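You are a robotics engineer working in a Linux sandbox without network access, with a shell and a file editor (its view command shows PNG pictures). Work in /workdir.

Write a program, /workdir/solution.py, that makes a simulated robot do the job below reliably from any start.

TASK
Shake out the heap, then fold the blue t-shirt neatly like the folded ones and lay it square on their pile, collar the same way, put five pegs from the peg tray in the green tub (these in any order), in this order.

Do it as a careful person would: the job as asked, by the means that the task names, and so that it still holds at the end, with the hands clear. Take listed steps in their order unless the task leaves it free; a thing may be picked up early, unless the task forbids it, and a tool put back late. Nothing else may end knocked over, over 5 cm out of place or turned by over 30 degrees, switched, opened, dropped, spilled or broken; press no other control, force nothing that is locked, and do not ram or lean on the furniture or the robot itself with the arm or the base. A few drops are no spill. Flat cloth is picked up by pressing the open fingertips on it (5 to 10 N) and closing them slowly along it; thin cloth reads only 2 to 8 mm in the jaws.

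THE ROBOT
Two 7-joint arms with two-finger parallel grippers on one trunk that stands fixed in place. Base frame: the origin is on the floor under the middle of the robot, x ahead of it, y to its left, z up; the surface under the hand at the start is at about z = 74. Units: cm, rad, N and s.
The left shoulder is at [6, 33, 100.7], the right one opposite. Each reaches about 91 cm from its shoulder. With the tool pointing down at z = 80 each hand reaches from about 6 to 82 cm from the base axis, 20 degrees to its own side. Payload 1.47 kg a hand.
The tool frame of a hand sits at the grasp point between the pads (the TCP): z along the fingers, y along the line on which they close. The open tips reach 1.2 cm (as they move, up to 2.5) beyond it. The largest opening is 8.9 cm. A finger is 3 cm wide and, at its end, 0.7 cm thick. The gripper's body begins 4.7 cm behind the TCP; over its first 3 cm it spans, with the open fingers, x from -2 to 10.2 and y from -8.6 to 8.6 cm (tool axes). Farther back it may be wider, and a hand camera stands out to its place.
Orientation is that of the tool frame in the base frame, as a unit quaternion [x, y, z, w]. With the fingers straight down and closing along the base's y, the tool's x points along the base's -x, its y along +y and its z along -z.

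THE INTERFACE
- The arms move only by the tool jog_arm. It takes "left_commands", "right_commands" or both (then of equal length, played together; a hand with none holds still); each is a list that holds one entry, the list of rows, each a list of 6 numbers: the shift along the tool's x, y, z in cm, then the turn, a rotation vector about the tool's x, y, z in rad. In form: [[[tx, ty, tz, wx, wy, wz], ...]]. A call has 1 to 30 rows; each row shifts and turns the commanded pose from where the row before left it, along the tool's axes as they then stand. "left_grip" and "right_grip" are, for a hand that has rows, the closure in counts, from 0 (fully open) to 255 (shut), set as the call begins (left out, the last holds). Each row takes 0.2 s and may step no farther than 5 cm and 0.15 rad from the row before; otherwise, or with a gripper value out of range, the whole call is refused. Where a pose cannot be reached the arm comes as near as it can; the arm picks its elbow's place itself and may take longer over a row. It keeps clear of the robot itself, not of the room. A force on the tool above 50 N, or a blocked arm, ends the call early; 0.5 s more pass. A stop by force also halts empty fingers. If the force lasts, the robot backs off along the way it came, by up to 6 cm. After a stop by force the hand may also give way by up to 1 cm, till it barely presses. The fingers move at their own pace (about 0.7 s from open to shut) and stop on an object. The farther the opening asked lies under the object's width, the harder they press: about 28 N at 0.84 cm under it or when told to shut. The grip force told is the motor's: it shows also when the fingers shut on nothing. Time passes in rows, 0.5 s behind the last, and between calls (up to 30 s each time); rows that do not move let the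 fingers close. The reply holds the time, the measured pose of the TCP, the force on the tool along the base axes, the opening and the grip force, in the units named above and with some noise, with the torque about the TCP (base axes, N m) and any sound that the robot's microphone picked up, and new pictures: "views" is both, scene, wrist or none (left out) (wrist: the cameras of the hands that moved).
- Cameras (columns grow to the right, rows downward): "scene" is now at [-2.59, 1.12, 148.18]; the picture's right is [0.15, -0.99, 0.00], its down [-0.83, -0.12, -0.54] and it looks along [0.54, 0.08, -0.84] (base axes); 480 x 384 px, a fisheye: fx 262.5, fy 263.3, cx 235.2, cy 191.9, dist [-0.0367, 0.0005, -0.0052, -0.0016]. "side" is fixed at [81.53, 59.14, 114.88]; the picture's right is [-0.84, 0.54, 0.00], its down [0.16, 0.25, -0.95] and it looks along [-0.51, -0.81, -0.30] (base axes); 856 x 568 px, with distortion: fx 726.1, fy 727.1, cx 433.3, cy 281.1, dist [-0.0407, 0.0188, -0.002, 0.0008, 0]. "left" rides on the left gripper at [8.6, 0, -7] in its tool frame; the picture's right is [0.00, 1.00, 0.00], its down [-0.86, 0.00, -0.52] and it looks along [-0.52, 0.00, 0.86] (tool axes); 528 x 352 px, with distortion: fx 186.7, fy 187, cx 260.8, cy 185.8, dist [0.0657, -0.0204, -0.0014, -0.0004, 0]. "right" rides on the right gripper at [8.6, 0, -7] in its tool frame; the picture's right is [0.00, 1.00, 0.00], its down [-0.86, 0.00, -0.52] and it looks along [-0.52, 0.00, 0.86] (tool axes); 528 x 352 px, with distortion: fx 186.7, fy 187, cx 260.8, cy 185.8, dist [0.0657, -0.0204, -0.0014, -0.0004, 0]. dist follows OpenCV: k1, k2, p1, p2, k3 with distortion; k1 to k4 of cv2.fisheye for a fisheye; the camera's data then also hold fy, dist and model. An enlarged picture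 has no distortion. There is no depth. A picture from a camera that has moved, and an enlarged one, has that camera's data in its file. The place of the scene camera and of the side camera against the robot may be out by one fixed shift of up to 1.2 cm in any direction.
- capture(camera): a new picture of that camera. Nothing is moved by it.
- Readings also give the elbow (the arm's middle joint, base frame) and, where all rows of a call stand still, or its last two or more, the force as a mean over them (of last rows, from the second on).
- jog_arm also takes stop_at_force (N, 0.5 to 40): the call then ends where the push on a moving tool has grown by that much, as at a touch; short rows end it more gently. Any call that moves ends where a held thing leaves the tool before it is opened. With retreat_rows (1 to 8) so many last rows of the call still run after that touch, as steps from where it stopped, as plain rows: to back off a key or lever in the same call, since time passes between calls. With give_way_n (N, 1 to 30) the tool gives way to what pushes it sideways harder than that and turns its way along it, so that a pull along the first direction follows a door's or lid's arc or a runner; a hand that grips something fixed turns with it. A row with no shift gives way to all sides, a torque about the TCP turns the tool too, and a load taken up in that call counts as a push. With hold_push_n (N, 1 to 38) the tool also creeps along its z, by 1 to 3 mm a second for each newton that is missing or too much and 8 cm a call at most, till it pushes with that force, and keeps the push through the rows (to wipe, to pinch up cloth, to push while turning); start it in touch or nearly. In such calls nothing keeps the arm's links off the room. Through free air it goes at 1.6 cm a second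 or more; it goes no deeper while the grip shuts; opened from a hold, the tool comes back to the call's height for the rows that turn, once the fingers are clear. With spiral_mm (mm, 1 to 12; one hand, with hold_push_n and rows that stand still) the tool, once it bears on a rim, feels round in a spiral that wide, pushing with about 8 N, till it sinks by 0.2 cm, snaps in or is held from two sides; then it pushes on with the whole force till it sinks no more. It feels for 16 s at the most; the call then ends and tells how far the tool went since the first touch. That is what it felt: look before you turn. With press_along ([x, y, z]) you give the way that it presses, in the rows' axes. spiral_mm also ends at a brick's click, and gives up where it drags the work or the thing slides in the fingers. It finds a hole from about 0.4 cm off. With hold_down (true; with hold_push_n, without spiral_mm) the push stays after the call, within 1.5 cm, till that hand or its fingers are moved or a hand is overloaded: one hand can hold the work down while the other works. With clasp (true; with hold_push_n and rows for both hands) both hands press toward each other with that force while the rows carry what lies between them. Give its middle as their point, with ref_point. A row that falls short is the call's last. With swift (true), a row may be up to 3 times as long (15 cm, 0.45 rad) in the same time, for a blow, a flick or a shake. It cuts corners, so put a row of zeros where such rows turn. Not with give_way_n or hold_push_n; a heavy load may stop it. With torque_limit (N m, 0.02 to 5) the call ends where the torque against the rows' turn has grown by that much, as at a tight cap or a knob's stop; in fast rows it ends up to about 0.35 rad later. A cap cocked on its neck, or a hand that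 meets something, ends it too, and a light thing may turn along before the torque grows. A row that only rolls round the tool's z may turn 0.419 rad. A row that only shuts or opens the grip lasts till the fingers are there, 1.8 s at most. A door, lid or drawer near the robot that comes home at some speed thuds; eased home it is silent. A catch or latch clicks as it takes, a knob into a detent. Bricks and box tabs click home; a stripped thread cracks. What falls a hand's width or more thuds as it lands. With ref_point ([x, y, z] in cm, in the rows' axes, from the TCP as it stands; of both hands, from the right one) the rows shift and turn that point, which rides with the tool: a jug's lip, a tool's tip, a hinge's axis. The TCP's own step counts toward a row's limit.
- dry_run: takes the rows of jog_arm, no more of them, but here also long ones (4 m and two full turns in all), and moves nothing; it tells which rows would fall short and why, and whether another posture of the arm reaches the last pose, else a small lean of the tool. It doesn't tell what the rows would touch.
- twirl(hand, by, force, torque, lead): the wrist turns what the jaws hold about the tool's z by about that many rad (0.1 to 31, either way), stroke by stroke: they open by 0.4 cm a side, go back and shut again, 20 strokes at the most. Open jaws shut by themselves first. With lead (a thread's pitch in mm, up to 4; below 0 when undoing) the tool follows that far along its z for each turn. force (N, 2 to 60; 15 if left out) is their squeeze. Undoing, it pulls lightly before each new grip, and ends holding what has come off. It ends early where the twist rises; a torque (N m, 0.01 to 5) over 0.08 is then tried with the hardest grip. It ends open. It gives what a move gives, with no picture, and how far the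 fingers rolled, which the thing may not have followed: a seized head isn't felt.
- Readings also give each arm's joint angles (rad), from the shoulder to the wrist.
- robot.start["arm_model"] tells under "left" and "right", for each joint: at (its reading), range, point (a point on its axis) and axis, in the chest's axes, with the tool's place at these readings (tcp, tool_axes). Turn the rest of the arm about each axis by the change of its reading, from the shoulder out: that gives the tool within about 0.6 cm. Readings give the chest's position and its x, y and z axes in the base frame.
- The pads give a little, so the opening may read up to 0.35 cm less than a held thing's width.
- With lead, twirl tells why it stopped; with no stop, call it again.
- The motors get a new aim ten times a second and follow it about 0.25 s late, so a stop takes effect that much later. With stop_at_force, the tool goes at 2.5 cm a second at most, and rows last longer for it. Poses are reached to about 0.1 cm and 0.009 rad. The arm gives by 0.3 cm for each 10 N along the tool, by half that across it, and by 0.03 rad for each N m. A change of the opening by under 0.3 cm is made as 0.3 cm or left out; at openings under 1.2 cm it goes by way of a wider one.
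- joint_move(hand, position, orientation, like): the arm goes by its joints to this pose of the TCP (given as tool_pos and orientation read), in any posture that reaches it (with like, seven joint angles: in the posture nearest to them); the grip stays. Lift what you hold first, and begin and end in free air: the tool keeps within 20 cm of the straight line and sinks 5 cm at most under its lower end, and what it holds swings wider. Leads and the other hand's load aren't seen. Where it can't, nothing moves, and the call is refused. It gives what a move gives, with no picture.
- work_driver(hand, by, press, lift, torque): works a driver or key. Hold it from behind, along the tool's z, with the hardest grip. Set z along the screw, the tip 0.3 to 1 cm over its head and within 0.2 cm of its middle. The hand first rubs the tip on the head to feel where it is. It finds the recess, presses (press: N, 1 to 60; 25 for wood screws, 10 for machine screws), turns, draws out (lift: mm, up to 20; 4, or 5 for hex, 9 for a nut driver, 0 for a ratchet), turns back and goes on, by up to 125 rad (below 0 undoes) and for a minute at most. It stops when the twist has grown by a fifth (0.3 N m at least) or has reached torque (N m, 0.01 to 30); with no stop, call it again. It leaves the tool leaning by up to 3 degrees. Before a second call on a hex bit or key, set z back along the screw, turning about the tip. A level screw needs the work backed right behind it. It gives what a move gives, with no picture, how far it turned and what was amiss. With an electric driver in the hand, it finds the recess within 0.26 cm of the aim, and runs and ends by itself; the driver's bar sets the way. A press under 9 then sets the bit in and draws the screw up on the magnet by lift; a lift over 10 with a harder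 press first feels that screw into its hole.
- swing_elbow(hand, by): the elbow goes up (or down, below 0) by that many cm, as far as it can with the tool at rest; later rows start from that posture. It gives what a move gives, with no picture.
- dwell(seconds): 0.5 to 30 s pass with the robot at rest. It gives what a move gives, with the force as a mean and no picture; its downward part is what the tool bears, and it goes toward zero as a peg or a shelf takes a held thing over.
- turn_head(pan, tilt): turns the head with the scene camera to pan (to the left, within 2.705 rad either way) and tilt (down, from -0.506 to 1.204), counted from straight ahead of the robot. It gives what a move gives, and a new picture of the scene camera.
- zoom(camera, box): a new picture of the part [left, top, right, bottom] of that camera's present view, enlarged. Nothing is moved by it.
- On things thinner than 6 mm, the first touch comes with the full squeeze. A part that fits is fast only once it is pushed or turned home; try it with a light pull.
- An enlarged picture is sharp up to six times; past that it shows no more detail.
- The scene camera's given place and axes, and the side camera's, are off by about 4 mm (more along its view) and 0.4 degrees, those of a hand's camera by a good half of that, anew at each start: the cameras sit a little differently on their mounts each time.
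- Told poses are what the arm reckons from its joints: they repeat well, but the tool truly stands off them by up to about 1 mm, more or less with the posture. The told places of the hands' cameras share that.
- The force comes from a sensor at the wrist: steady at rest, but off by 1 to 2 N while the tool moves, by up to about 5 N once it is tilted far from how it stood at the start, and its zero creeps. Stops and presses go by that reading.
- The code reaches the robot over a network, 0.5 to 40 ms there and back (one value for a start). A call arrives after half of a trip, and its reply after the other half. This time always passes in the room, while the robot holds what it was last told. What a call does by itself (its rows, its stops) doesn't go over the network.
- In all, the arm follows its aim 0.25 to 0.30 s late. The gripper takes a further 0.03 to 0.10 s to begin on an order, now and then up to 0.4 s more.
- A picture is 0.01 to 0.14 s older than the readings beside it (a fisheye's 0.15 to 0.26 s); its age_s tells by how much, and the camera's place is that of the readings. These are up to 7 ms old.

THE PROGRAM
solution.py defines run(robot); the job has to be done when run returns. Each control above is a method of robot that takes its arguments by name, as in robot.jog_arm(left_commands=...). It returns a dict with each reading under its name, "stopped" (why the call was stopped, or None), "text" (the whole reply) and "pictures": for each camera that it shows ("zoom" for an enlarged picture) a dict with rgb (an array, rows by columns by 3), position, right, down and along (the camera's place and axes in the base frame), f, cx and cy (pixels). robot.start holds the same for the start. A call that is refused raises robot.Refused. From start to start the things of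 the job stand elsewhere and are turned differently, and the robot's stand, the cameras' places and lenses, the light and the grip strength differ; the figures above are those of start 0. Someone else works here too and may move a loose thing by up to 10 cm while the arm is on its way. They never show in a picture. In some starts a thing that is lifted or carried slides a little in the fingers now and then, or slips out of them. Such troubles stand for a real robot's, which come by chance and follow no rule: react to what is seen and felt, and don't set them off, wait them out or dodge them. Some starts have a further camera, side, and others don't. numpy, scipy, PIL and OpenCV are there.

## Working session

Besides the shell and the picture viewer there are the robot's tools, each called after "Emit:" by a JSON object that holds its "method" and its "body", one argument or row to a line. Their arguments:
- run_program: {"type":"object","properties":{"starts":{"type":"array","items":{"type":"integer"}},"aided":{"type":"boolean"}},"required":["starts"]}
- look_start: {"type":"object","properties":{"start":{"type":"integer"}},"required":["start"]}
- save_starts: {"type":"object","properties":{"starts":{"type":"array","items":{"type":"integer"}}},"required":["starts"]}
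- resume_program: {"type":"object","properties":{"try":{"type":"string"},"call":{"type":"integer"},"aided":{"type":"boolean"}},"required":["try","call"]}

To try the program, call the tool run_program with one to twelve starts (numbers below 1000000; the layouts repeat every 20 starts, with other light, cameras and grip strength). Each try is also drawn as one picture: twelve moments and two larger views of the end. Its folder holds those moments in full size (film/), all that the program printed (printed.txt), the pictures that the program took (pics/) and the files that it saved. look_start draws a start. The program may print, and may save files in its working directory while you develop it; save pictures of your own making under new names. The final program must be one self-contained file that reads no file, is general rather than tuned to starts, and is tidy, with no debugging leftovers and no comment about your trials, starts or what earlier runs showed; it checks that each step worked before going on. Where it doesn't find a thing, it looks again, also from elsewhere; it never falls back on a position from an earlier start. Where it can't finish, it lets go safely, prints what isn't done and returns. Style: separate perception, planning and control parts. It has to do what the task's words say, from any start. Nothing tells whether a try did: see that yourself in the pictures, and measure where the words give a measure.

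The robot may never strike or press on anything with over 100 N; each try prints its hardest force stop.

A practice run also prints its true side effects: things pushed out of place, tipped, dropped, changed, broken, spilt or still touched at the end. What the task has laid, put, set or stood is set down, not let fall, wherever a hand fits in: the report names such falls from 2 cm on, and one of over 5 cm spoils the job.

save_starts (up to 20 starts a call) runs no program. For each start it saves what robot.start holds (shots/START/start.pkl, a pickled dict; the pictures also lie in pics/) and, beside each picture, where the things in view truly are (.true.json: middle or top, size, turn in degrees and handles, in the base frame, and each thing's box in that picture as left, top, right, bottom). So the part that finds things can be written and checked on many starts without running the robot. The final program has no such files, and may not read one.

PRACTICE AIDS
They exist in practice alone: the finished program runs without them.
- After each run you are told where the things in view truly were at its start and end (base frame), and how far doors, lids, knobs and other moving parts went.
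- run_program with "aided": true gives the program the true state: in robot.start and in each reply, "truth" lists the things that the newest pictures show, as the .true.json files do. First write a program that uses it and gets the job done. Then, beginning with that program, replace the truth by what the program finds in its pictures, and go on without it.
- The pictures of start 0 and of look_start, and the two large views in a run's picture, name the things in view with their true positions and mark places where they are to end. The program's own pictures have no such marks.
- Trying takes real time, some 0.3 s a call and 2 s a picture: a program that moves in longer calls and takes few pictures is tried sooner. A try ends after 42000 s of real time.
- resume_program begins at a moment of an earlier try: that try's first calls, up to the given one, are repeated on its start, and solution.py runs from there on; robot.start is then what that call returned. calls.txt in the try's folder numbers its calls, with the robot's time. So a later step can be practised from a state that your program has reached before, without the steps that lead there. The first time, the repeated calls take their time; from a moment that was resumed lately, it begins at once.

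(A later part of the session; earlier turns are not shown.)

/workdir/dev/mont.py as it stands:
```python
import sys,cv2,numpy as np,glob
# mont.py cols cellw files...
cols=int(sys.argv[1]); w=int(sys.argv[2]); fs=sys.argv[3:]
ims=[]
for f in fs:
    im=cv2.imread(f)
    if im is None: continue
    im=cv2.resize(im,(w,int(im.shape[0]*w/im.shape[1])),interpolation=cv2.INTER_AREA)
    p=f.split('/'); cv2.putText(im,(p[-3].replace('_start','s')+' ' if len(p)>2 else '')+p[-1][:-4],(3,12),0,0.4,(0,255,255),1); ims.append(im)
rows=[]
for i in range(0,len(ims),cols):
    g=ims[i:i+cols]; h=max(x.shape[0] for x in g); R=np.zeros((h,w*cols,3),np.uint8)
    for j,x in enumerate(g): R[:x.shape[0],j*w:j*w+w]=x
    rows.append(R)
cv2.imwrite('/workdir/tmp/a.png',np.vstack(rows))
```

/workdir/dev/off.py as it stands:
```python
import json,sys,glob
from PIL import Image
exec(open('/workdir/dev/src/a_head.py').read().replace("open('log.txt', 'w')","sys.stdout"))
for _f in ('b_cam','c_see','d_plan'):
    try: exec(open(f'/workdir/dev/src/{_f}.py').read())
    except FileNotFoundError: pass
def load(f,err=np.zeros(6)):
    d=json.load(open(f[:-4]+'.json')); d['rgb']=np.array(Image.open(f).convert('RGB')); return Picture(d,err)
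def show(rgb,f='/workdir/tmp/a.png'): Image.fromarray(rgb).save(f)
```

Emit:
{"method": "run_program", "body": {
  "starts": [8,9,10,11,12,13,14,15,16,17,18,19],
  "aided": true
}}

```text
start 8: the program ran to its end; ended at 375 s after 181 calls; force stops 0; side effects: none; picture: runs/030_start8/film.png
truly, at the start (base frame, cm): blue t-shirt middle [56.3, 10.2, 78.4], its own corners (two of the hem, then the upper outer ends) [[65.8, 11.1, 74.5], [55.3, 8.3, 74.2], [64.3, 22.8, 75.1], [63.3, 4.2, 74.1]], the middle of its top edge [45.4, 13.3, 74.5], 12% lying open; peg middle [41.1, -33.0, 75.3], turned -88.0 degrees; tub top [59.4, -32.5, 74.4], turned -83.0 degrees; peg middle [40.4, -29.0, 75.3], turned -95.0 degrees; peg middle [39.7, -25.0, 75.3], turned -86.0 degrees; peg middle [40.2, -41.0, 75.3], turned -89.0 degrees; peg middle [39.5, -37.0, 75.3], turned -96.0 degrees; peg tray middle [40.3, -33.0, 74.6], turned -91.0 degrees; green tub middle [59.4, -32.5, 77.0], turned -83.0 degrees
truly, at the end (base frame, cm): blue t-shirt middle [61.9, 7.7, 76.0], its own corners (two of the hem, then the upper outer ends) [[74.0, 22.7, 75.7], [69.3, 24.7, 77.9], [73.6, -9.2, 74.1], [52.8, 3.1, 74.4]], the middle of its top edge [69.2, -5.7, 76.9], 28% lying open; peg middle [41.1, -33.0, 75.3], turned -88.0 degrees; tub top [59.4, -32.5, 74.4], turned -83.0 degrees; peg middle [40.4, -29.0, 75.3], turned -95.0 degrees; peg middle [39.7, -25.0, 75.3], turned -86.0 degrees; peg middle [40.2, -41.0, 75.3], turned -89.0 degrees; peg middle [39.5, -37.0, 75.3], turned -96.0 degrees; folded t-shirt middle [49.1, 58.8, 77.4], turned -94.0 degrees; peg tray middle [40.3, -33.0, 74.6], turned -91.0 degrees; folded t-shirt middle [50.4,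 58.5, 75.4], turned -95.0 degrees; linen tray middle [49.6, 58.9, 74.6], turned -94.0 degrees; green tub middle [59.4, -32.5, 77.0], turned -83.0 degrees
Not done: DEV front end took too long
Not done: the shirt is not on the pile, and so the pegs are left in their tray

start 9: the program ran to its end; ended at 554 s after 318 calls; force stops 0; side effects: none; picture: runs/030_start9/film.png
truly, at the start (base frame, cm): blue t-shirt middle [56.3, 15.2, 78.4], its own corners (two of the hem, then the upper outer ends) [[65.8, 16.1, 74.5], [55.3, 13.3, 74.2], [64.3, 27.8, 75.1], [63.3, 9.2, 74.1]], the middle of its top edge [45.4, 18.3, 74.5], 12% lying open; peg middle [39.9, -36.3, 75.3], turned -76.0 degrees; tub top [56.7, -28.6, 74.4], turned -89.0 degrees; peg middle [39.0, -28.3, 75.3], turned -75.0 degrees; peg middle [37.4, -24.6, 75.3], turned -82.0 degrees; peg middle [38.2, -32.6, 75.3], turned -83.0 degrees; peg middle [35.8, -20.8, 75.3], turned -73.0 degrees; peg tray middle [38.2, -28.5, 74.6], turned -78.0 degrees; green tub middle [56.7, -28.6, 77.0], turned -89.0 degrees
truly, at the end (base frame, cm): blue t-shirt middle [50.1, 64.1, 79.7], its own corners (two of the hem, then the upper outer ends) [[59.9, 69.4, 81.7], [59.6, 52.1, 78.6], [56.8, 47.6, 76.8], [59.3, 67.0, 79.4]], the middle of its top edge [68.2, 71.6, 78.6], 29% lying open; peg middle [56.8, -31.9, 75.2], turned -92.0 degrees; tub top [56.7, -28.7, 74.4], turned -89.0 degrees; peg middle [57.0, -24.0, 75.2], turned -89.0 degrees; peg middle [57.0, -28.3, 75.2], turned -85.0 degrees; peg middle [57.1, -30.0, 75.2], turned -92.0 degrees; peg middle [56.7, -26.0, 75.1], turned -175.0 degrees; peg tray middle [38.2, -28.9, 74.6], turned -79.0 degrees; folded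 t-shirt middle [51.8, 62.9, 77.4], turned -98.0 degrees; green tub middle [56.7, -28.7, 77.0], turned -89.0 degrees; folded t-shirt middle [52.9, 62.1, 75.4], turned -99.0 degrees; linen tray middle [52.1, 62.6, 74.6], turned -98.0 degrees

start 10: the program ran to its end; ended at 479 s after 285 calls; force stops 0; side effects: none; picture: runs/030_start10/film.png
truly, at the start (base frame, cm): blue t-shirt middle [49.7, 14.7, 78.4], its own corners (two of the hem, then the upper outer ends) [[40.2, 13.8, 74.5], [50.7, 16.5, 74.2], [41.7, 2.0, 75.1], [42.7, 20.6, 74.1]], the middle of its top edge [60.6, 11.5, 74.5], 12% lying open; peg middle [34.1, -40.5, 75.3], turned -90.0 degrees; tub top [52.4, -30.8, 74.4], turned -91.0 degrees; peg middle [35.2, -32.5, 75.3], turned -89.0 degrees; peg middle [33.4, -36.5, 75.3], turned -97.0 degrees; peg middle [34.6, -28.5, 75.3], turned -96.0 degrees; peg middle [33.9, -24.5, 75.3], turned -87.0 degrees; green tub middle [52.4, -30.8, 77.0], turned -91.0 degrees; peg tray middle [34.4, -32.5, 74.6], turned -92.0 degrees
truly, at the end (base frame, cm): blue t-shirt middle [41.9, 57.7, 80.0], its own corners (two of the hem, then the upper outer ends) [[54.4, 62.0, 79.8], [53.6, 52.2, 79.7], [46.1, 47.0, 79.3], [43.3, 61.3, 78.6]], the middle of its top edge [60.6, 56.7, 79.8], 27% lying open; peg middle [52.3, -34.2, 75.2], turned -101.0 degrees; tub top [52.4, -30.8, 74.4], turned -91.0 degrees; peg middle [52.6, -26.3, 75.2], turned -90.0 degrees; peg middle [52.5, -30.6, 75.2], turned -84.0 degrees; peg middle [52.9, -32.0, 75.2], turned -89.0 degrees; peg middle [52.3, -28.2, 75.1], turned -176.0 degrees; folded t-shirt middle [44.2, 57.7, 77.4], turned -85.0 degrees; green tub middle [52.4, -30.8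, 77.0], turned -91.0 degrees; folded t-shirt middle [45.3, 58.4, 75.4], turned -86.0 degrees; peg tray middle [34.4, -32.5, 74.6], turned -92.0 degrees; linen tray middle [44.6, 57.8, 74.6], turned -86.0 degrees

start 11: the program ran to its end; ended at 332 s after 165 calls; force stops 0; side effects: none; picture: runs/030_start11/film.png
truly, at the start (base frame, cm): blue t-shirt middle [54.7, 4.7, 78.4], its own corners (two of the hem, then the upper outer ends) [[45.2, 3.8, 74.5], [55.7, 6.5, 74.2], [46.7, -8.0, 75.1], [47.7, 10.7, 74.1]], the middle of its top edge [65.6, 1.5, 74.5], 12% lying open; peg middle [36.7, -58.8, 75.3], turned 89.0 degrees; tub top [55.1, -38.9, 74.4], turned -87.0 degrees; peg middle [37.9, -46.9, 75.3], turned 79.0 degrees; peg middle [36.3, -54.8, 75.3], turned 80.0 degrees; peg middle [35.9, -50.7, 75.3], turned 87.0 degrees; peg middle [37.5, -42.8, 75.3], turned 86.0 degrees; peg tray middle [36.7, -50.8, 74.6], turned 84.0 degrees; green tub middle [55.1, -38.9, 77.0], turned -87.0 degrees
truly, at the end (base frame, cm): blue t-shirt middle [65.9, -1.3, 77.0], its own corners (two of the hem, then the upper outer ends) [[63.4, -29.2, 74.6], [71.1, -15.0, 76.3], [65.3, 3.3, 75.1], [60.7, 1.2, 80.8]], the middle of its top edge [79.2, 12.0, 74.4], 18% lying open; peg middle [36.7, -58.8, 75.3], turned 89.0 degrees; tub top [55.1, -38.9, 74.4], turned -87.0 degrees; peg middle [37.9, -46.9, 75.3], turned 79.0 degrees; peg middle [36.3, -54.8, 75.3], turned 80.0 degrees; peg middle [35.9, -50.7, 75.3], turned 87.0 degrees; peg middle [37.5, -42.8, 75.3], turned 86.0 degrees; folded t-shirt middle [57.9, 47.6, 77.4], turned -86.0 degrees; green tub middle [55.1, -38.9, 77.0], turned -87.0 degrees; folded t-shirt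 middle [59.0, 48.3, 75.4], turned -86.0 degrees; linen tray middle [58.3, 47.6, 74.6], turned -86.0 degrees; peg tray middle [36.7, -50.8, 74.6], turned 84.0 degrees
Not done: DEV front end took too long
Not done: the shirt is not on the pile, and so the pegs are left in their tray

start 12: the program ran to its end; ended at 627 s after 360 calls; force stops 0; side effects: none; picture: runs/030_start12/film.png
truly, at the start (base frame, cm): blue t-shirt middle [54.7, 19.7, 78.4], its own corners (two of the hem, then the upper outer ends) [[45.2, 18.8, 74.5], [55.7, 21.5, 74.2], [46.7, 7.0, 75.1], [47.7, 25.7, 74.1]], the middle of its top edge [65.6, 16.5, 74.5], 12% lying open; peg middle [37.8, -31.8, 75.3], turned -101.0 degrees; tub top [56.6, -24.1, 74.4], turned -91.0 degrees; peg middle [38.2, -35.9, 75.3], turned -94.0 degrees; peg middle [39.9, -28.0, 75.3], turned -93.0 degrees; peg middle [39.5, -24.0, 75.3], turned -100.0 degrees; peg middle [39.1, -19.9, 75.3], turned -91.0 degrees; peg tray middle [39.1, -27.9, 74.6], turned -96.0 degrees; green tub middle [56.6, -24.1, 77.0], turned -91.0 degrees
truly, at the end (base frame, cm): blue t-shirt middle [43.7, 61.0, 79.6], its own corners (two of the hem, then the upper outer ends) [[56.8, 65.5, 79.0], [53.4, 53.5, 80.4], [50.0, 52.4, 78.5], [47.5, 68.2, 79.0]], the middle of its top edge [60.7, 62.0, 78.6], 25% lying open; peg middle [56.6, -28.1, 75.2], turned -99.0 degrees; tub top [56.6, -24.1, 74.4], turned -91.0 degrees; peg middle [56.7, -20.9, 75.2], turned -89.0 degrees; peg middle [56.3, -24.0, 75.2], turned -93.0 degrees; peg middle [56.5, -25.6, 75.1], turned -3.0 degrees; peg middle [56.8, -22.4, 76.3], turned -94.0 degrees; peg tray middle [39.1, -27.9, 74.6], turned -96.0 degrees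; folded t-shirt middle [52.1, 61.6, 77.4], turned -91.0 degrees; green tub middle [56.6, -24.1, 77.0], turned -91.0 degrees; folded t-shirt middle [53.5, 61.5, 75.4], turned -92.0 degrees; linen tray middle [52.6, 61.6, 74.6], turned -92.0 degrees

start 13: the program ran to its end; ended at 354 s after 185 calls; force stops 0; side effects: none; picture: runs/030_start13/film.png
truly, at the start (base frame, cm): blue t-shirt middle [54.7, 9.7, 78.4], its own corners (two of the hem, then the upper outer ends) [[45.2, 8.8, 74.5], [55.7, 11.5, 74.2], [46.7, -3.0, 75.1], [47.7, 15.7, 74.1]], the middle of its top edge [65.6, 6.5, 74.5], 12% lying open; peg middle [40.9, -22.3, 75.3], turned 77.0 degrees; tub top [57.7, -32.7, 74.4], turned -94.0 degrees; peg middle [38.1, -29.9, 75.3], turned 78.0 degrees; peg middle [37.7, -38.0, 75.3], turned 80.0 degrees; peg middle [37.9, -34.0, 75.3], turned 71.0 degrees; peg middle [40.7, -26.4, 75.3], turned 70.0 degrees; peg tray middle [38.9, -30.1, 74.6], turned 75.0 degrees; green tub middle [57.7, -32.7, 77.0], turned -94.0 degrees
truly, at the end (base frame, cm): blue t-shirt middle [61.9, 9.2, 76.2], its own corners (two of the hem, then the upper outer ends) [[71.0, 25.6, 78.4], [70.5, 29.4, 76.9], [68.8, 6.9, 74.1], [45.0, 13.6, 74.1]], the middle of its top edge [65.0, -11.2, 77.1], 26% lying open; peg middle [40.9, -22.3, 75.3], turned 77.0 degrees; tub top [57.7, -32.7, 74.4], turned -94.0 degrees; peg middle [38.1, -29.9, 75.3], turned 78.0 degrees; peg middle [37.7, -38.0, 75.3], turned 80.0 degrees; peg middle [37.9, -34.0, 75.3], turned 71.0 degrees; peg middle [40.7, -26.4, 75.3], turned 70.0 degrees; folded t-shirt middle [50.1, 54.3, 77.4], turned -88.0 degrees; peg tray middle [38.9, -30.1, 74.6], turned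 75.0 degrees; folded t-shirt middle [51.2, 54.8, 75.4], turned -88.0 degrees; linen tray middle [50.5, 54.4, 74.6], turned -88.0 degrees; green tub middle [57.7, -32.7, 77.0], turned -94.0 degrees
Not done: DEV front end took too long
Not done: the shirt is not on the pile, and so the pegs are left in their tray

start 14: the program ran to its end; ended at 263 s after 140 calls; force stops 0; side effects: none; picture: runs/030_start14/film.png
truly, at the start (base frame, cm): blue t-shirt middle [56.3, 15.2, 78.4], its own corners (two of the hem, then the upper outer ends) [[65.8, 16.1, 74.5], [55.3, 13.3, 74.2], [64.3, 27.8, 75.1], [63.3, 9.2, 74.1]], the middle of its top edge [45.4, 18.3, 74.5], 12% lying open; peg middle [35.3, -25.1, 75.3], turned -98.0 degrees; tub top [53.9, -26.2, 74.4], turned -70.0 degrees; peg middle [36.4, -17.1, 75.3], turned -97.0 degrees; peg middle [37.0, -21.1, 75.3], turned -90.0 degrees; peg middle [35.8, -13.1, 75.3], turned -88.0 degrees; peg middle [35.9, -29.1, 75.3], turned -91.0 degrees; peg tray middle [36.2, -21.1, 74.6], turned -93.0 degrees; green tub middle [53.9, -26.2, 77.0], turned -70.0 degrees
truly, at the end (base frame, cm): blue t-shirt middle [55.2, 23.1, 75.2], its own corners (two of the hem, then the upper outer ends) [[32.1, 32.2, 74.5], [65.8, 26.6, 75.6], [71.1, 24.3, 76.6], [39.3, 44.0, 74.2]], the middle of its top edge [36.5, 21.0, 75.5], 36% lying open; peg middle [35.3, -25.1, 75.3], turned -98.0 degrees; tub top [53.9, -26.2, 74.4], turned -70.0 degrees; peg middle [36.4, -17.1, 75.3], turned -97.0 degrees; peg middle [37.0, -21.1, 75.3], turned -90.0 degrees; peg middle [35.8, -13.1, 75.3], turned -88.0 degrees; peg middle [35.9, -29.1, 75.3], turned -91.0 degrees; green tub middle [53.9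, -26.2, 77.0], turned -70.0 degrees; peg tray middle [36.2, -21.1, 74.6], turned -93.0 degrees; folded t-shirt middle [59.3, 63.2, 77.4], turned -94.0 degrees; folded t-shirt middle [60.6, 62.8, 75.4], turned -94.0 degrees; linen tray middle [59.8, 63.2, 74.6], turned -94.0 degrees
Not done: the shirt is hidden
Not done: the shirt is not on the pile, and so the pegs are left in their tray

start 15: the program ran to its end; ended at 613 s after 355 calls; force stops 0; side effects: none; picture: runs/030_start15/film.png
truly, at the start (base frame, cm): blue t-shirt middle [54.7, 19.7, 78.4], its own corners (two of the hem, then the upper outer ends) [[45.2, 18.8, 74.5], [55.7, 21.5, 74.2], [46.7, 7.0, 75.1], [47.7, 25.7, 74.1]], the middle of its top edge [65.6, 16.5, 74.5], 12% lying open; peg middle [36.2, -42.1, 75.3], turned 85.0 degrees; tub top [55.6, -23.3, 74.4], turned -104.0 degrees; peg middle [36.0, -33.9, 75.3], turned 83.0 degrees; peg middle [38.2, -26.2, 75.3], turned 82.0 degrees; peg middle [38.3, -30.3, 75.3], turned 75.0 degrees; peg middle [36.1, -38.0, 75.3], turned 76.0 degrees; peg tray middle [36.8, -34.1, 74.6], turned 80.0 degrees; green tub middle [55.6, -23.3, 77.0], turned -104.0 degrees
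truly, at the end (base frame, cm): blue t-shirt middle [42.0, 63.9, 79.3], its own corners (two of the hem, then the upper outer ends) [[52.9, 70.1, 79.8], [54.7, 62.9, 78.9], [49.9, 52.9, 79.4], [45.0, 66.8, 78.5]], the middle of its top edge [58.4, 66.5, 78.6], 25% lying open; peg middle [54.9, -26.4, 75.2], turned 77.0 degrees; tub top [55.6, -23.3, 74.4], turned -104.0 degrees; peg middle [57.1, -19.2, 75.2], turned 67.0 degrees; peg middle [55.8, -23.0, 75.2], turned 74.0 degrees; peg middle [55.2, -24.6, 76.1], turned 72.0 degrees; peg middle [55.9, -20.9, 75.1], turned 158.0 degrees; peg tray middle [36.8, -34.1, 74.6], turned 80.0 degrees; green tub middle [55.6, -23.3, 77.0], turned -104.0 degrees; folded t-shirt middle [52.7, 63.4, 77.4], turned -90.0 degrees; folded t-shirt middle [54.1, 63.5, 75.4], turned -91.0 degrees; linen tray middle [53.2, 63.4, 74.6], turned -90.0 degrees

start 16: the program ran to its end; ended at 599 s after 339 calls; force stops 0; side effects: none; picture: runs/030_start16/film.png
truly, at the start (base frame, cm): blue t-shirt middle [49.7, 9.7, 78.4], its own corners (two of the hem, then the upper outer ends) [[40.2, 8.8, 74.5], [50.7, 11.5, 74.2], [41.7, -3.0, 75.1], [42.7, 15.6, 74.1]], the middle of its top edge [60.6, 6.5, 74.5], 12% lying open; peg middle [35.8, -23.8, 75.3], turned 70.0 degrees; tub top [52.9, -31.2, 74.4], turned -84.0 degrees; peg middle [31.3, -35.0, 75.3], turned 64.0 degrees; peg middle [32.1, -31.0, 75.3], turned 71.0 degrees; peg middle [30.6, -39.0, 75.3], turned 73.0 degrees; peg middle [35.0, -27.9, 75.3], turned 63.0 degrees; green tub middle [52.9, -31.2, 77.0], turned -84.0 degrees; peg tray middle [32.8, -31.3, 74.6], turned 68.0 degrees
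truly, at the end (base frame, cm): blue t-shirt middle [35.9, 51.6, 79.0], its own corners (two of the hem, then the upper outer ends) [[45.3, 58.2, 78.8], [51.4, 41.6, 78.6], [46.8, 38.4, 75.1], [40.3, 62.9, 78.9]], the middle of its top edge [51.7, 55.6, 78.6], 29% lying open; peg middle [53.4, -34.3, 75.2], turned 98.0 degrees; tub top [52.9, -31.2, 74.4], turned -84.0 degrees; peg middle [52.7, -27.8, 75.2], turned 92.0 degrees; peg middle [52.8, -30.8, 75.2], turned 96.0 degrees; peg middle [53.1, -32.5, 76.1], turned 92.0 degrees; peg middle [52.8, -29.3, 76.3], turned 97.0 degrees; folded t-shirt middle [45.1, 53.8, 77.4], turned -85.0 degrees; folded t-shirt middle [46.3, 54.4, 75.4], turned -86.0 degrees; green tub middle [52.9, -31.2, 77.0], turned -84.0 degrees; linen tray middle [45.6, 53.4, 74.6], turned -86.0 degrees; peg tray middle [32.8, -31.3, 74.6], turned 68.0 degrees

start 17: the program ran to its end; ended at 523 s after 307 calls; force stops 0; side effects: none; picture: runs/030_start17/film.png
truly, at the start (base frame, cm): blue t-shirt middle [51.3, 15.1, 78.4], its own corners (two of the hem, then the upper outer ends) [[60.8, 16.0, 74.5], [50.3, 13.3, 74.2], [59.3, 27.8, 75.1], [58.3, 9.2, 74.1]], the middle of its top edge [40.4, 18.3, 74.5], 12% lying open; peg middle [34.7, -27.2, 75.3], turned -81.0 degrees; tub top [54.0, -22.9, 74.4], turned -84.0 degrees; peg middle [32.3, -19.4, 75.3], turned -79.0 degrees; peg middle [34.7, -35.2, 75.3], turned -82.0 degrees; peg middle [33.5, -31.3, 75.3], turned -89.0 degrees; peg middle [33.5, -23.3, 75.3], turned -88.0 degrees; green tub middle [54.0, -22.9, 77.0], turned -84.0 degrees; peg tray middle [33.9, -27.3, 74.6], turned -84.0 degrees
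truly, at the end (base frame, cm): blue t-shirt middle [38.9, 61.6, 78.7], its own corners (two of the hem, then the upper outer ends) [[55.2, 69.5, 78.6], [40.0, 53.1, 78.6], [43.7, 45.2, 74.9], [47.5, 65.3, 79.2]], the middle of its top edge [56.3, 58.2, 79.5], 29% lying open; peg middle [54.8, -27.4, 75.2], turned -95.0 degrees; tub top [54.0, -22.9, 74.4], turned -84.0 degrees; peg middle [53.9, -19.3, 75.2], turned -81.0 degrees; peg middle [54.3, -23.0, 75.2], turned -83.0 degrees; peg middle [54.4, -24.7, 75.1], turned 8.0 degrees; peg middle [54.2, -21.1, 75.1], turned -173.0 degrees; peg tray middle [33.9, -27.3, 74.6], turned -84.0 degrees; folded t-shirt middle [50.2, 62.7, 77.4], turned -93.0 degrees; green tub middle [54.0, -22.9, 77.0], turned -84.0 degrees; folded t-shirt middle [51.5, 62.5, 75.4], turned -94.0 degrees; linen tray middle [50.6, 62.7, 74.6], turned -93.0 degrees

start 18: the program ran to its end; ended at 494 s after 286 calls; force stops 0; side effects: none; picture: runs/030_start18/film.png
truly, at the start (base frame, cm): blue t-shirt middle [49.7, 14.7, 78.4], its own corners (two of the hem, then the upper outer ends) [[40.2, 13.8, 74.5], [50.7, 16.5, 74.2], [41.7, 2.0, 75.1], [42.7, 20.6, 74.1]], the middle of its top edge [60.6, 11.5, 74.5], 12% lying open; peg middle [30.2, -30.6, 75.3], turned 112.0 degrees; tub top [53.0, -32.7, 74.4], turned -97.0 degrees; peg middle [32.3, -34.1, 75.3], turned 105.0 degrees; peg middle [32.1, -38.4, 75.3], turned 113.0 degrees; peg middle [34.2, -41.9, 75.3], turned 106.0 degrees; peg middle [36.3, -45.4, 75.3], turned 115.0 degrees; peg tray middle [32.9, -38.1, 74.6], turned 110.0 degrees; green tub middle [53.0, -32.7, 77.0], turned -97.0 degrees
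truly, at the end (base frame, cm): blue t-shirt middle [42.9, 58.9, 80.0], its own corners (two of the hem, then the upper outer ends) [[54.6, 62.2, 80.1], [52.1, 56.9, 78.9], [49.8, 45.8, 79.5], [48.7, 64.4, 79.2]], the middle of its top edge [61.4, 58.2, 79.4], 27% lying open; peg middle [52.7, -36.0, 75.2], turned 84.0 degrees; tub top [53.0, -32.7, 74.4], turned -97.0 degrees; peg middle [53.4, -29.5, 75.2], turned 84.0 degrees; peg middle [53.1, -32.5, 75.2], turned 84.0 degrees; peg middle [52.9, -34.2, 76.1], turned 79.0 degrees; peg middle [53.4, -31.0, 76.3], turned 88.0 degrees; folded t-shirt middle [45.9, 58.8, 77.4], turned -90.0 degrees; green tub middle [53.0, -32.7, 77.0], turned -97.0 degrees; folded t-shirt middle [47.2, 59.0, 75.4], turned -90.0 degrees; peg tray middle [32.9, -38.1, 74.6], turned 110.0 degrees; linen tray middle [46.3, 58.9, 74.6], turned -90.0 degrees

start 19: the program ran to its end; ended at 692 s after 395 calls; force stops 0; side effects: none; picture: runs/030_start19/film.png
truly, at the start (base frame, cm): blue t-shirt middle [49.7, 14.7, 78.4], its own corners (two of the hem, then the upper outer ends) [[40.2, 13.8, 74.5], [50.7, 16.5, 74.2], [41.7, 2.0, 75.1], [42.7, 20.6, 74.1]], the middle of its top edge [60.6, 11.5, 74.5], 12% lying open; peg middle [31.3, -35.7, 75.3], turned -92.0 degrees; tub top [48.8, -32.5, 74.4], turned -94.0 degrees; peg middle [32.7, -31.7, 75.3], turned -84.0 degrees; peg middle [32.3, -39.7, 75.3], turned -85.0 degrees; peg middle [31.7, -27.7, 75.3], turned -91.0 degrees; peg middle [30.7, -23.8, 75.3], turned -82.0 degrees; peg tray middle [31.9, -31.7, 74.6], turned -87.0 degrees; green tub middle [48.8, -32.5, 77.0], turned -94.0 degrees
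truly, at the end (base frame, cm): blue t-shirt middle [34.6, 57.9, 79.2], its own corners (two of the hem, then the upper outer ends) [[47.4, 64.9, 79.0], [46.2, 54.1, 79.0], [44.7, 53.4, 79.3], [35.8, 66.5, 79.2]], the middle of its top edge [53.5, 59.7, 78.6], 28% lying open; peg middle [48.9, -35.4, 75.2], turned -100.0 degrees; tub top [48.8, -32.5, 74.4], turned -94.0 degrees; peg middle [49.3, -29.4, 75.2], turned -93.0 degrees; peg middle [49.4, -31.5, 75.2], turned -95.0 degrees; peg middle [49.2, -33.6, 75.1], turned -3.0 degrees; peg middle [49.1, -31.0, 76.8], turned -92.0 degrees; folded t-shirt middle [45.4, 58.2, 77.4], turned -89.0 degrees; green tub middle [48.8, -32.5, 77.0], turned -94.0 degrees; folded t-shirt middle [46.6, 58.5, 75.4], turned -89.0 degrees; peg tray middle [31.9, -31.7, 74.6], turned -87.0 degrees; linen tray middle [45.8, 58.2, 74.6], turned -89.0 degrees
```

```bash
cd /workdir; for k in 8 9 10 11; do echo "=== $k"; grep -E "^\[|next|body|FACING|overshoot|folded|packet|VARIANT|STACK|TROUBLE|STOPPED|REFUSED|SHORT|MISS|Traceback|DEV" runs/030_start$k/log.txt | grep -vE "shut L|peg L|in tub" | sed -E 's/ L \[.*//' | cut -c1-230; done
```

```text
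=== 8
[29 46.1s 553] hang
[34 58.6s 751] trailed
[41 75.4s 1014] hang
[42 81.4s 1118] trailed
[57 109.6s 1773] two-hand hang
[59 118.3s 1964] laid
   next lowest
[77 146.8s 2574] two-hand hang
[79 156.1s 2798] laid
   next lowest
[97 189.8s 3536] two-hand hang
[99 197.9s 3714] laid
   next lowest
[115 230.3s 4405] two-hand hang
[117 239.3s 4600] laid
   next lowest
[133 266.7s 5203] two-hand hang
[135 275.5s 5416] laid
   next lowest
[154 311.0s 6195] two-hand hang
[156 320.5s 6405] laid
   next lowest
[167 344.7s 6832] hang
[168 351.5s 6955] trailed
TROUBLE DEV front end took too long
[173 359.6s 7122] trouble
[181 375.3s 7304] end
=== 9
   STOPPED jog_arm stopped in row 4 (left hand): the held thing left the tool; the commanded pose is now the measured one
TROUBLE a hand was stopped on its way: stopped in row 4 (left hand): the held thing left the tool; the commanded pose is now the measured one
[28 39.7s 401] trouble
[38 60.1s 881] hang
[43 73.4s 1154] trailed
[50 90.9s 1464] hang
[51 97.3s 1595] trailed
[65 124.8s 2271] two-hand hang
[67 133.9s 2489] laid
   next lowest
[84 164.6s 3208] two-hand hang
[86 172.8s 3381] laid
   next lowest
[105 207.1s 4110] two-hand hang
[107 216.0s 4294] laid
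   next HEM
[124 250.7s 4735] hem hang
[126 258.5s 4854] hem lay
   body <[28.5 15.8] -0.1 > width 46.53 shoulders [28.68, 30.5]
   FACING 0.0068 truth front False
   overshoot {'left': 2.49, 'right': 2.3} further {'left': -8, 'right': -8} tension 0.9
   overshoot {'left': 0.23, 'right': 0.14} further {'left': -3.77, 'right': -4.09} tension 0.4
[139 276.0s 5056] crossed
   folded <[28.1 15.5] -0.5 > length 36.03 [35.71, 36.03, 36.39, 35.98, 35.57] left [16.77, 24.69, 29.6, 27.9, 25.54, 25.0, 25.28] right [14.74, 23.16, 30.11, 29.36, 28.58, 23.27, 23.48]
[148 289.5s 5230] sleeve out
[149 293.1s 5304] slid
   overshoot {'right': -2.02, 'left': -1.44} further {'left': -2, 'right': -2} tension 0.27
   overshoot {'right': -0.33, 'left': 0.19} further {'left': -6.44, 'right': -7.43} tension 0.31
[160 312.1s 5609] side right
   folded <[29.2  3.8] -5.8 > length 36.45 [36.34, 36.45, 36.42, 36.06, nan] left [22.56, 31.13, 36.03, 33.98, 31.83, 30.34, 30.61] right [10.67, 14.08, 14.83, 15.37, 14.74, 13.89, 14.58]
[167 327.7s 5825] sleeve out
   overshoot {'left': -1.73, 'right': -0.58} further {'left': -2, 'right': -2} tension 5.37
   overshoot {'left': 0.94, 'right': 1.13} further {'left': -6.94, 'right': -4.99} tension 5.83
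   overshoot {'left': 0.5, 'right': 0.81} further {'left': -5.34, 'right': -3.06} tension 4.98
   overshoot {'left': 0.5, 'right': 0.76} further {'left': -4.49, 'right': -1.69} tension 4.56
   overshoot {'left': -0.32, 'right': 0.04} further {'left': -3.64, 'right': -0.4} tension 4.24
[184 357.4s 6392] side left
   packet <[47.  -6.8] -5.2 [34.5 26.1]> collar [29.1  0.9] gap 1.66
[192 367.4s 6402] rim
   packet <[47.  -6.7] -4.9 [34.5 26.1]> collar None gap 1.67
[206 396.4s 6654] packet hang
[208 404.4s 6840] above
   VARIANT 1
[210 410.3s 6969] put
[221 422.9s 7017] released
      {'name': 'blue t-shirt', 'centre': [46.0, 41.1, 80.1], 'corners': [[30.8, 53.2, 81.5], [29.0, 29.0, 79.4], [57.9, 26.3, 80.7], [63.7, 55.8, 77.0]], 'top_z': 84.0, 'own_corners': [[55.3, 46.0, 82.0], [54.7, 30.4, 78.6], [52.5
[225 430.6s 7036] wipe down
[234 443.7s 7133] wiped
      {'name': 'blue t-shirt', 'centre': [43.1, 41.7, 79.8], 'corners': [[26.0, 52.7, 79.1], [28.1, 27.9, 79.0], [54.1, 25.5, 79.3], [60.6, 55.4, 76.9]], 'top_z': 82.7, 'own_corners': [[52.8, 47.1, 81.8], [52.8, 29.9, 78.6], [50.1
[239 452.7s 7191] pressed
[248 463.4s 7225] patted
      {'name': 'blue t-shirt', 'centre': [43.1, 41.7, 79.8], 'corners': [[26.1, 52.9, 79.5], [27.8, 27.8, 78.9], [54.1, 25.5, 79.3], [60.6, 55.4, 76.9]], 'top_z': 82.7, 'own_corners': [[52.8, 47.1, 81.8], [52.8, 29.9, 78.6], [50.1
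[253 470.7s 7302] rim
[318 554.2s 7488] end
=== 10
[29 42.1s 367] hang
[34 54.8s 605] trailed
[42 74.3s 982] hang
[43 80.6s 1113] trailed
[58 107.1s 1767] two-hand hang
[60 115.8s 1972] laid
   next lowest
[78 145.4s 2713] two-hand hang
[80 154.3s 2918] laid
   next HEM
[97 188.9s 3402] hem hang
[99 197.0s 3527] hem lay
   body <[27.9 10.3] 0.5 > width 47.29 shoulders [30.27, 28.5]
   FACING 0.0073 truth front False
   overshoot {'left': 2.82, 'right': 2.53} further {'left': -8, 'right': -8} tension 1.9
   overshoot {'left': 0.32, 'right': 0.13} further {'left': -3.2, 'right': -3.71} tension 2.2
[112 214.8s 3754] crossed
   folded <[27.7 10.2] 0.0 > length 36.46 [36.03, 36.27, 36.52, 36.46, 36.27] left [15.32, 24.57, 29.91, 29.1, 28.39, 24.79, 25.29] right [16.59, 22.76, 26.99, 27.06, 24.4, 23.7, 23.96]
[121 227.5s 3940] sleeve out
[122 230.1s 4008] slid
   overshoot {'right': 0.17, 'left': 0.37} further {'left': -2, 'right': -2} tension 6.85
[131 246.9s 4235] side right
   folded <[30.  5.] 0.0 > length 36.71 [36.46, 36.71, 36.95, 36.85, nan] left [16.94, 25.61, 34.12, 33.72, 31.7, 24.52, 25.18] right [13.14, 13.23, 13.79, 13.73, 12.98, 12.98, 12.46]
[138 260.7s 4391] sleeve out
   overshoot {'left': -1.43, 'right': -1.01} further {'left': -2, 'right': -2} tension 4.93
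   overshoot {'left': 1.24, 'right': 1.39} further {'left': -6.43, 'right': -5.71} tension 3.84
   overshoot {'left': 0.11, 'right': 0.24} further {'left': -4.31, 'right': -3.35} tension 4.59
[151 284.1s 4799] side left
   packet <[49.   6.4] 1.8 [36.8 28. ]> collar [30.6  5.3] gap 0.94
[159 295.0s 4811] rim
   packet <[48.9  6.4] 1.6 [36.8 28. ]> collar [30.6  5.3] gap 0.99
[173 324.1s 5056] packet hang
[175 331.0s 5166] above
   VARIANT 1
[177 337.1s 5284] put
   STACK far,left,right / left,near,right [ 3.   1.4 -0.9] [ 1.3 -0.7 -0.8]
[188 348.6s 5344] released
      {'name': 'blue t-shirt', 'centre': [46.2, 41.7, 80.2], 'corners': [[28.8, 52.3, 80.4], [32.8, 27.1, 83.2], [61.1, 30.8, 80.4], [58.5, 56.9, 78.1]], 'top_z': 84.8, 'own_corners': [[57.4, 46.8, 80.0], [56.5, 39.2, 78.6], [48.7
[192 355.4s 5368] wipe down
   STACK far,left,right / left,near,right [0.1 2.2 1. ] [2.  1.5 0.8]
[201 366.8s 5463] wiped
      {'name': 'blue t-shirt', 'centre': [41.9, 40.5, 80.0], 'corners': [[26.8, 53.5, 79.3], [26.8, 29.3, 78.6], [56.7, 26.5, 79.8], [56.2, 53.5, 80.1]], 'top_z': 83.1, 'own_corners': [[54.4, 45.0, 79.8], [53.7, 35.2, 79.7], [46.4
[206 374.9s 5531] pressed
   STACK far,left,right / left,near,right [0.1 2.2 1. ] [2.  1.3 0.8]
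[215 386.0s 5570] patted
      {'name': 'blue t-shirt', 'centre': [41.9, 40.5, 80.0], 'corners': [[26.7, 53.4, 79.5], [26.8, 29.3, 78.5], [56.7, 26.5, 79.8], [56.2, 53.5, 80.0]], 'top_z': 83.0, 'own_corners': [[54.4, 45.0, 79.8], [53.7, 35.2, 79.7], [46.4
[220 393.3s 5613] rim
[285 479.1s 5767] end
=== 11
[31 45.8s 364] hang
[36 57.4s 597] trailed
[43 74.2s 968] hang
[44 80.7s 1128] trailed
   MISS ['left']
[66 119.8s 2126] two-hand hang
[68 127.8s 2310] laid
   next lowest
[88 163.8s 3068] two-hand hang
[90 172.4s 3243] laid
   next lowest
[109 207.2s 3962] two-hand hang
[111 216.5s 4150] laid
   next lowest
[129 253.7s 4962] two-hand hang
[131 262.4s 5151] laid
   next lowest
[148 292.8s 5798] two-hand hang
[150 301.6s 5979] laid
   next lowest
TROUBLE DEV front end took too long
[157 316.4s 6281] trouble
[165 332.3s 6513] end
```

```bash
cd /workdir && cat tmp/w4.py; cat dev/runs.py; ls runs/030_start10 runs/030_start10/pics | head -80
```

```text
import sys,glob,re,subprocess,os
run,tag=sys.argv[1:3]; fs=[]
for k in sys.argv[3:]:
    d=f'runs/{run}_start{k}'
    calls=[l.split() for l in open(d+'/calls.txt')]
    pc=[int(c[0]) for c in calls if len(c)>3 and c[3] in('capture','turn_head','zoom')]
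    pics=[f for f in sorted(glob.glob(d+'/pics/*.png')) if not os.path.basename(f).startswith('000')]
    want=[int(m[1]) for m in re.finditer(r'\[(\d+) [\d.]+s \d+\] '+tag+' L',open(d+'/log.txt').read())]
    fs+=[f for c,f in zip(pc,pics) if any(c-w==1 for w in want)]
subprocess.run(['python3','dev/mont.py','4','390']+fs)
# exec after off.py: parse a run folder
import re,ast
def nums(s): return [float(x) for x in re.findall(r'-?\d+\.?\d*(?:e-?\d+)?',s)]
def parse(d):
    L=open(d+'/log.txt').read().split('\n'); notes=[]; room=None; err=np.zeros(6)
    for i,l in enumerate(L):
        m=re.match(r'\[(\d+) ([\d.]+)s \d+\] (.*?) L (\[.*?\]) ([\d.]+) (\[.*?\]) R (\[.*?\]) ([\d.]+)',l)
        if m:
            n=dict(call=int(m[1]),tag=m[3],left=vec(*nums(m[4])),right=vec(*nums(m[7])),lo=float(m[5]),ro=float(m[8]),truth=None)
            if L[i+1].startswith('      hem'): n['truth']=np.array(nums(L[i+1].split('open')[0])).reshape(5,3)
            notes.append(n)
        if l.startswith('survey'):
            b=[Box(v[:2],np.radians(v[2]),v[3:]) for v in map(nums,re.findall(r'<(.*?)>',l)[:4])]; e=nums(l)[:2]
            room=Room(e[0],b[0],e[1],b[1],b[2],b[3])
        if l.startswith('   anchors'):
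            v=nums(l)[-6:]; err=np.r_[v[:3],np.radians(v[3:])]
    calls=[l.split() for l in open(d+'/calls.txt')]; zc=[int(c[0]) for c in calls if len(c)>3 and c[3]=='zoom']
    zs=sorted(glob.glob(d+'/pics/*zoom.png')); zc=zc[len(zc)-len(zs):]; out=[]
    for c,f in zip(zc,zs):
        prev=[n for n in notes if n['call']<=c]
        out.append(dict(call=c,file=f,note=prev[-1] if prev else None,err=err,room=room,start=int(d.split('start')[-1])))
    return out,notes
def topview(z,box=(18,98,-38,52),cell=0.27,marks=True,h=74.6):
    P=Plan(load(z['file'],z['err']),h,box,cell); im=np.ascontiguousarray((255*(P.rgb[::-1,::-1]/255.)**0.62).astype(np.uint8))
    px=lambda p:(int((box[3]-p[1])/cell),int((box[1]-p[0])/cell)); z['px']=px
    n=z['note']
    if marks and n and n['truth'] is not None and z['call']-n['call']<3:
        for p,c in zip(n['truth'],[(255,0,0),(255,120,0),(0,255,0),(0,255,255),(255,0,255)]): cv2.circle(im,px(p),3,c,-1)
    cv2.putText(im,f"s{z['start']} c{z['call']} {n['tag'] if n else ''}",(3,im.shape[0]-5),0,0.45,(255,255,0),1)
    return im
def sheet(ims,cols):
    ims=list(ims)
    while len(ims)%cols: ims.append(ims[0]*0)
    show(np.vstack([np.hstack(ims[i:i+cols]) for i in range(0,len(ims),cols)]))
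runs/030_start10:
calls.txt
film
film.png
log.txt
pics
printed.txt
solution.py

runs/030_start10/pics:
000_left.json
000_left.png
000_right.json
000_right.png
000_scene.json
000_scene.png
000_side.json
000_side.png
004_scene.json
004_scene.png
005_zoom.json
005_zoom.png
013_left.json
013_left.png
014_zoom.json
014_zoom.png
015_zoom.json
015_zoom.png
018_right.json
018_right.png
019_zoom.json
019_zoom.png
021_right.json
021_right.png
023_zoom.json
023_zoom.png
026_zoom.json
026_zoom.png
027_zoom.json
027_zoom.png
043_zoom.json
043_zoom.png
055_zoom.json
055_zoom.png
077_zoom.json
077_zoom.png
101_zoom.json
101_zoom.png
124_zoom.json
124_zoom.png
125_zoom.json
125_zoom.png
128_zoom.json
128_zoom.png
130_zoom.json
130_zoom.png
138_zoom.json
138_zoom.png
147_zoom.json
147_zoom.png
149_zoom.json
149_zoom.png
152_zoom.json
152_zoom.png
159_zoom.json
159_zoom.png
170_zoom.json
170_zoom.png
172_zoom.json
172_zoom.png
174_zoom.json
174_zoom.png
182_zoom.json
182_zoom.png
185_left.json
185_left.png
196_left.json
196_left.png
198_zoom.json
198_zoom.png
```

```bash
cd /workdir && for k in 12 14 15 16; do echo "=== $k"; grep -E "^\[|next|body|FACING|overshoot|folded|packet|VARIANT|STACK|TROUBLE|STOPPED|REFUSED|SHORT|MISS|Traceback|DEV" runs/030_start$k/log.txt | grep -vE "shut L|peg L|in tub|'name'|\] (hang|trailed|two-hand hang|rim|above|put|wipe down|pressed|packet hang) " | sed -E 's/ L \[.*//' | cut -c1-200; done
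```

```text
=== 12
[60 118.8s 1864] laid
   next lowest
[79 155.3s 2602] laid
   next lowest
[101 199.8s 3486] laid
   next lowest
[121 239.8s 4323] laid
   next HEM
[137 274.2s 4749] hem hang
[139 282.1s 4873] hem lay
   body <[30.  20.1] -4.4 > width 45.75 shoulders [26.55, 29.08]
   FACING 0.0368 truth front True
[144 298.5s 5145] sideways
[162 334.3s 5618] hem hang
[164 342.0s 5731] hem lay
   body <[33.1 11.8] 3.5 > width 47.57 shoulders [30.27, 27.49]
   FACING 0.0068 truth front False
   overshoot {'left': 0.83, 'right': 0.28} further {'left': -8, 'right': -8} tension 5.06
   overshoot {'left': 0.71, 'right': -0.02} further {'left': -6.58, 'right': -7.52} tension 4.29
   overshoot {'left': 0.46, 'right': -0.31} further {'left': -5.37, 'right': -7.55} tension 3.69
   overshoot {'left': 0.11, 'right': -0.39} further {'left': -4.59, 'right': -8.05} tension 2.83
[181 360.7s 5957] crossed
   folded <[32.7 11.7] 2.5 > length 35.88 [35.49, 35.94, 35.88, 35.89, 35.61] left [18.54, 26.65, 29.67, 30.15, 30.35, 23.36, 23.54] right [17.55, 25.62, 27.35, 26.94, 26.5, 23.86, 23.86]
[190 375.8s 6139] sleeve out
[191 378.4s 6191] slid
   overshoot {'right': -0.67, 'left': -0.9} further {'left': -2, 'right': -2} tension 1.08
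[200 394.3s 6424] side right
   folded <[32.6  6.4] 1.4 > length 35.82 [35.43, 36.0, 35.71, 36.1, nan] left [18.77, 27.34, 29.93, 30.71, 30.29, 23.4, 23.51] right [11.68, 11.98, 12.52, 12.41, 13.01, 13.14, 13.23]
[211 409.0s 6610] sleeve out
   overshoot {'left': -1.45, 'right': -1.69} further {'left': -2, 'right': -2} tension 1.02
   overshoot {'left': 1.22, 'right': 0.83} further {'left': -6.47, 'right': -6.88} tension 1.13
   overshoot {'left': 0.59, 'right': 0.44} further {'left': -4.4, 'right': -5.47} tension 0.71
   overshoot {'left': -0.09, 'right': 0.01} further {'left': -3.4, 'right': -4.71} tension 0.66
[226 434.1s 7071] side left
   packet <[50.  11.5] 1.6 [35.4 27.1]> collar [32.3 10.7] gap 1.98
   packet <[50.  11.6] 2.4 [35.5 27. ]> collar [32.3 10.7] gap 2.09
   VARIANT 1
[263 498.2s 7606] released
   STACK far,left,right / left,near,right [ 0.1 -0.4 -0.1] [-0.   8.2  0. ]
[276 518.8s 7914] wiped
   STACK far,left,right / left,near,right [ 0.1 -0.4  0. ] [-0.   8.2  0.2]
[290 537.9s 8152] patted
[360 627.5s 8511] end
=== 14
[63 124.7s 1812] laid
   next lowest
[84 162.6s 2576] laid
   next HEM
[99 197.1s 3074] hem hang
[101 204.9s 3223] hem lay
   body <[28.1 20.2] 1.8 > width 46.62 shoulders [25.23, 25.98]
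   FACING 0.0079 truth front False
   overshoot {'left': 3.44, 'right': 2.89} further {'left': -8, 'right': -8} tension 1.49
   overshoot {'left': 0.16, 'right': -0.32} further {'left': -2.16, 'right': -3.09} tension 1.2
[114 223.0s 3445] crossed
   folded <[27.9 20.3] 0.4 > length 35.46 [35.63, 35.42, 35.33, 35.49, 35.43] left [18.31, 23.16, 27.43, -25.16, -24.3, 24.88, 24.73] right [15.3, 23.43, 25.59, 25.37, 26.16, 23.99, 24.02]
TROUBLE the shirt is hidden
[129 241.4s 3730] trouble
   SHORT [['left', array([71. , 27.2, 88. , -0.6,  0. ,  0. ]), array([71.3, 29.8, 87.5]), [-2.65, -0.84, 2.4, 1.2, 0.55, 1.3, -0.87]], ['right', array([71.,  8., 88.,  0.,  0.,  0.]), array([71.7,  5
[140 263.4s 4001] end
=== 15
[62 116.1s 1788] laid
   next lowest
[83 157.7s 2658] laid
   next lowest
[107 205.8s 3629] laid
   next lowest
[128 242.3s 4340] laid
   next HEM
[143 269.4s 4673] hem hang
[145 277.1s 4793] hem lay
   body <[31.4 20.5] -3.3 > width 46.48 shoulders [28.8, 28.4]
   FACING 0.0335 truth front True
[150 293.4s 5060] sideways
[169 327.3s 5415] hem hang
[171 336.0s 5551] hem lay
   body <[30.8 17.5] 1.0 > width 47.25 shoulders [28.14, 25.17]
   FACING 0.0069 truth front False
   overshoot {'left': 1.97, 'right': 1.24} further {'left': -8, 'right': -8} tension 0.8
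   overshoot {'left': 0.15, 'right': -0.11} further {'left': -4.65, 'right': -5.9} tension 1.1
[184 353.2s 5729] crossed
   folded <[30.3 17.4] 0.0 > length 35.78 [35.78, 35.78, 35.54, 36.03, 35.53] left [17.9, 24.17, 29.15, 28.89, 28.87, 24.64, 25.14] right [14.52, 21.66, 24.02, 24.83, 24.78, 22.81, 23.22]
[193 366.5s 5863] sleeve out
[194 369.7s 5930] slid
   overshoot {'right': 0.29, 'left': 0.99} further {'left': -2, 'right': -2} tension 5.97
   overshoot {'right': -0.58, 'left': -0.24} further {'left': -0.32, 'right': -1.51} tension 7.07
[205 384.3s 6130] side right
   folded <[30.4  7.6] -3.1 > length 35.94 [35.7, 36.08, 35.7, 34.88, nan] left [19.45, 27.03, 34.09, 32.09, 30.28, 24.77, 25.29] right [12.71, 14.11, 13.67, 12.37, 12.1, 11.84, 11.33]
[212 396.9s 6249] sleeve out
   overshoot {'left': -0.93, 'right': -0.39} further {'left': -2, 'right': -2} tension 4.75
[221 415.8s 6494] side left
   packet <[48.6  7.7] 0.9 [35.8 27.5]> collar [30.7  8. ] gap 1.18
   packet <[48.6  7.7] 0.9 [35.8 27.5]> collar [30.7  8. ] gap 1.16
   VARIANT 1
[258 482.0s 7162] released
   STACK far,left,right / left,near,right [ 0.2  3.3 -0.2] [ 3.3  8.5 -0.1]
[271 500.0s 7306] wiped
   STACK far,left,right / left,near,right [ 0.2  3.1 -0.2] [3.3 8.5 0. ]
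[285 518.5s 7386] patted
[355 612.5s 7551] end
=== 16
[62 125.3s 2147] laid
   next lowest
[80 162.2s 3007] laid
   next lowest
[103 207.9s 3972] laid
   next lowest
[124 248.8s 4712] laid
   next HEM
[140 283.0s 5173] hem hang
[142 291.6s 5304] hem lay
   body <[28.6 10.2] -0.6 > width 47.75 shoulders [27.67, 28.55]
   FACING 0.0073 truth front False
   overshoot {'left': 2.58, 'right': 2.56} further {'left': -8, 'right': -8} tension 0.5
   overshoot {'left': 0.13, 'right': -0.09} further {'left': -3.62, 'right': -3.65} tension 0.9
[155 309.9s 5527] crossed
   folded <[28.3 10.3] -0.8 > length 35.77 [35.66, 35.8, 35.71, 35.85, 35.72] left [14.51, 23.53, 27.33, -27.31, -24.79, 24.33, 24.64] right [17.33, 24.17, 28.5, 27.38, 27.82, 23.94, 24.37]
[164 323.6s 5686] sleeve out
[165 326.7s 5745] slid
   overshoot {'right': 0.72, 'left': 1.54} further {'left': -2, 'right': -2} tension 3.09
   overshoot {'right': -0.68, 'left': -0.09} further {'left': 0.61, 'right': -0.78} tension 4.55
[176 344.2s 5968] side right
   folded <[30.5  3.5] -1.6 > length 36.35 [36.66, 36.4, 36.28, 36.26, nan] left [14.09, 22.68, 32.29, 31.78, 30.12, 28.01, 23.27] right [13.84, 13.74, 13.85, 13.95, 13.82, 13.91, 13.54]
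[185 357.0s 6108] sleeve out
   overshoot {'left': -1.48, 'right': -3.87} further {'left': -2, 'right': -2} tension 2.29
   overshoot {'left': 1.17, 'right': -0.44} further {'left': -6.52, 'right': -10.57} tension 0.51
   overshoot {'left': 1.1, 'right': -0.23} further {'left': -4.54, 'right': -11.07} tension 0.13
   overshoot {'left': 0.16, 'right': -0.47} further {'left': -2.67, 'right': -11.46} tension 0.21
[201 385.7s 6592] side left
   packet <[49.3  3.4] 6.2 [36.7 27.1]> collar [31.1  3.4] gap 2.25
   packet <[49.3  3.4] 6.3 [36.6 27.1]> collar [31.1  3.4] gap 2.37
   MISS ['right']
   VARIANT 1
   STACK far,left,right / left,near,right [1.7 1.  2.4] [0.6 0.  2.2]
[242 462.3s 7466] released
   STACK far,left,right / left,near,right [0.2 1.2 2.9] [ 1.2 10.   3.1]
[255 481.9s 7576] wiped
   STACK far,left,right / left,near,right [0.2 1.4 2.9] [ 1.4 10.   3.1]
[269 501.5s 7723] patted
[339 599.2s 8486] end
```

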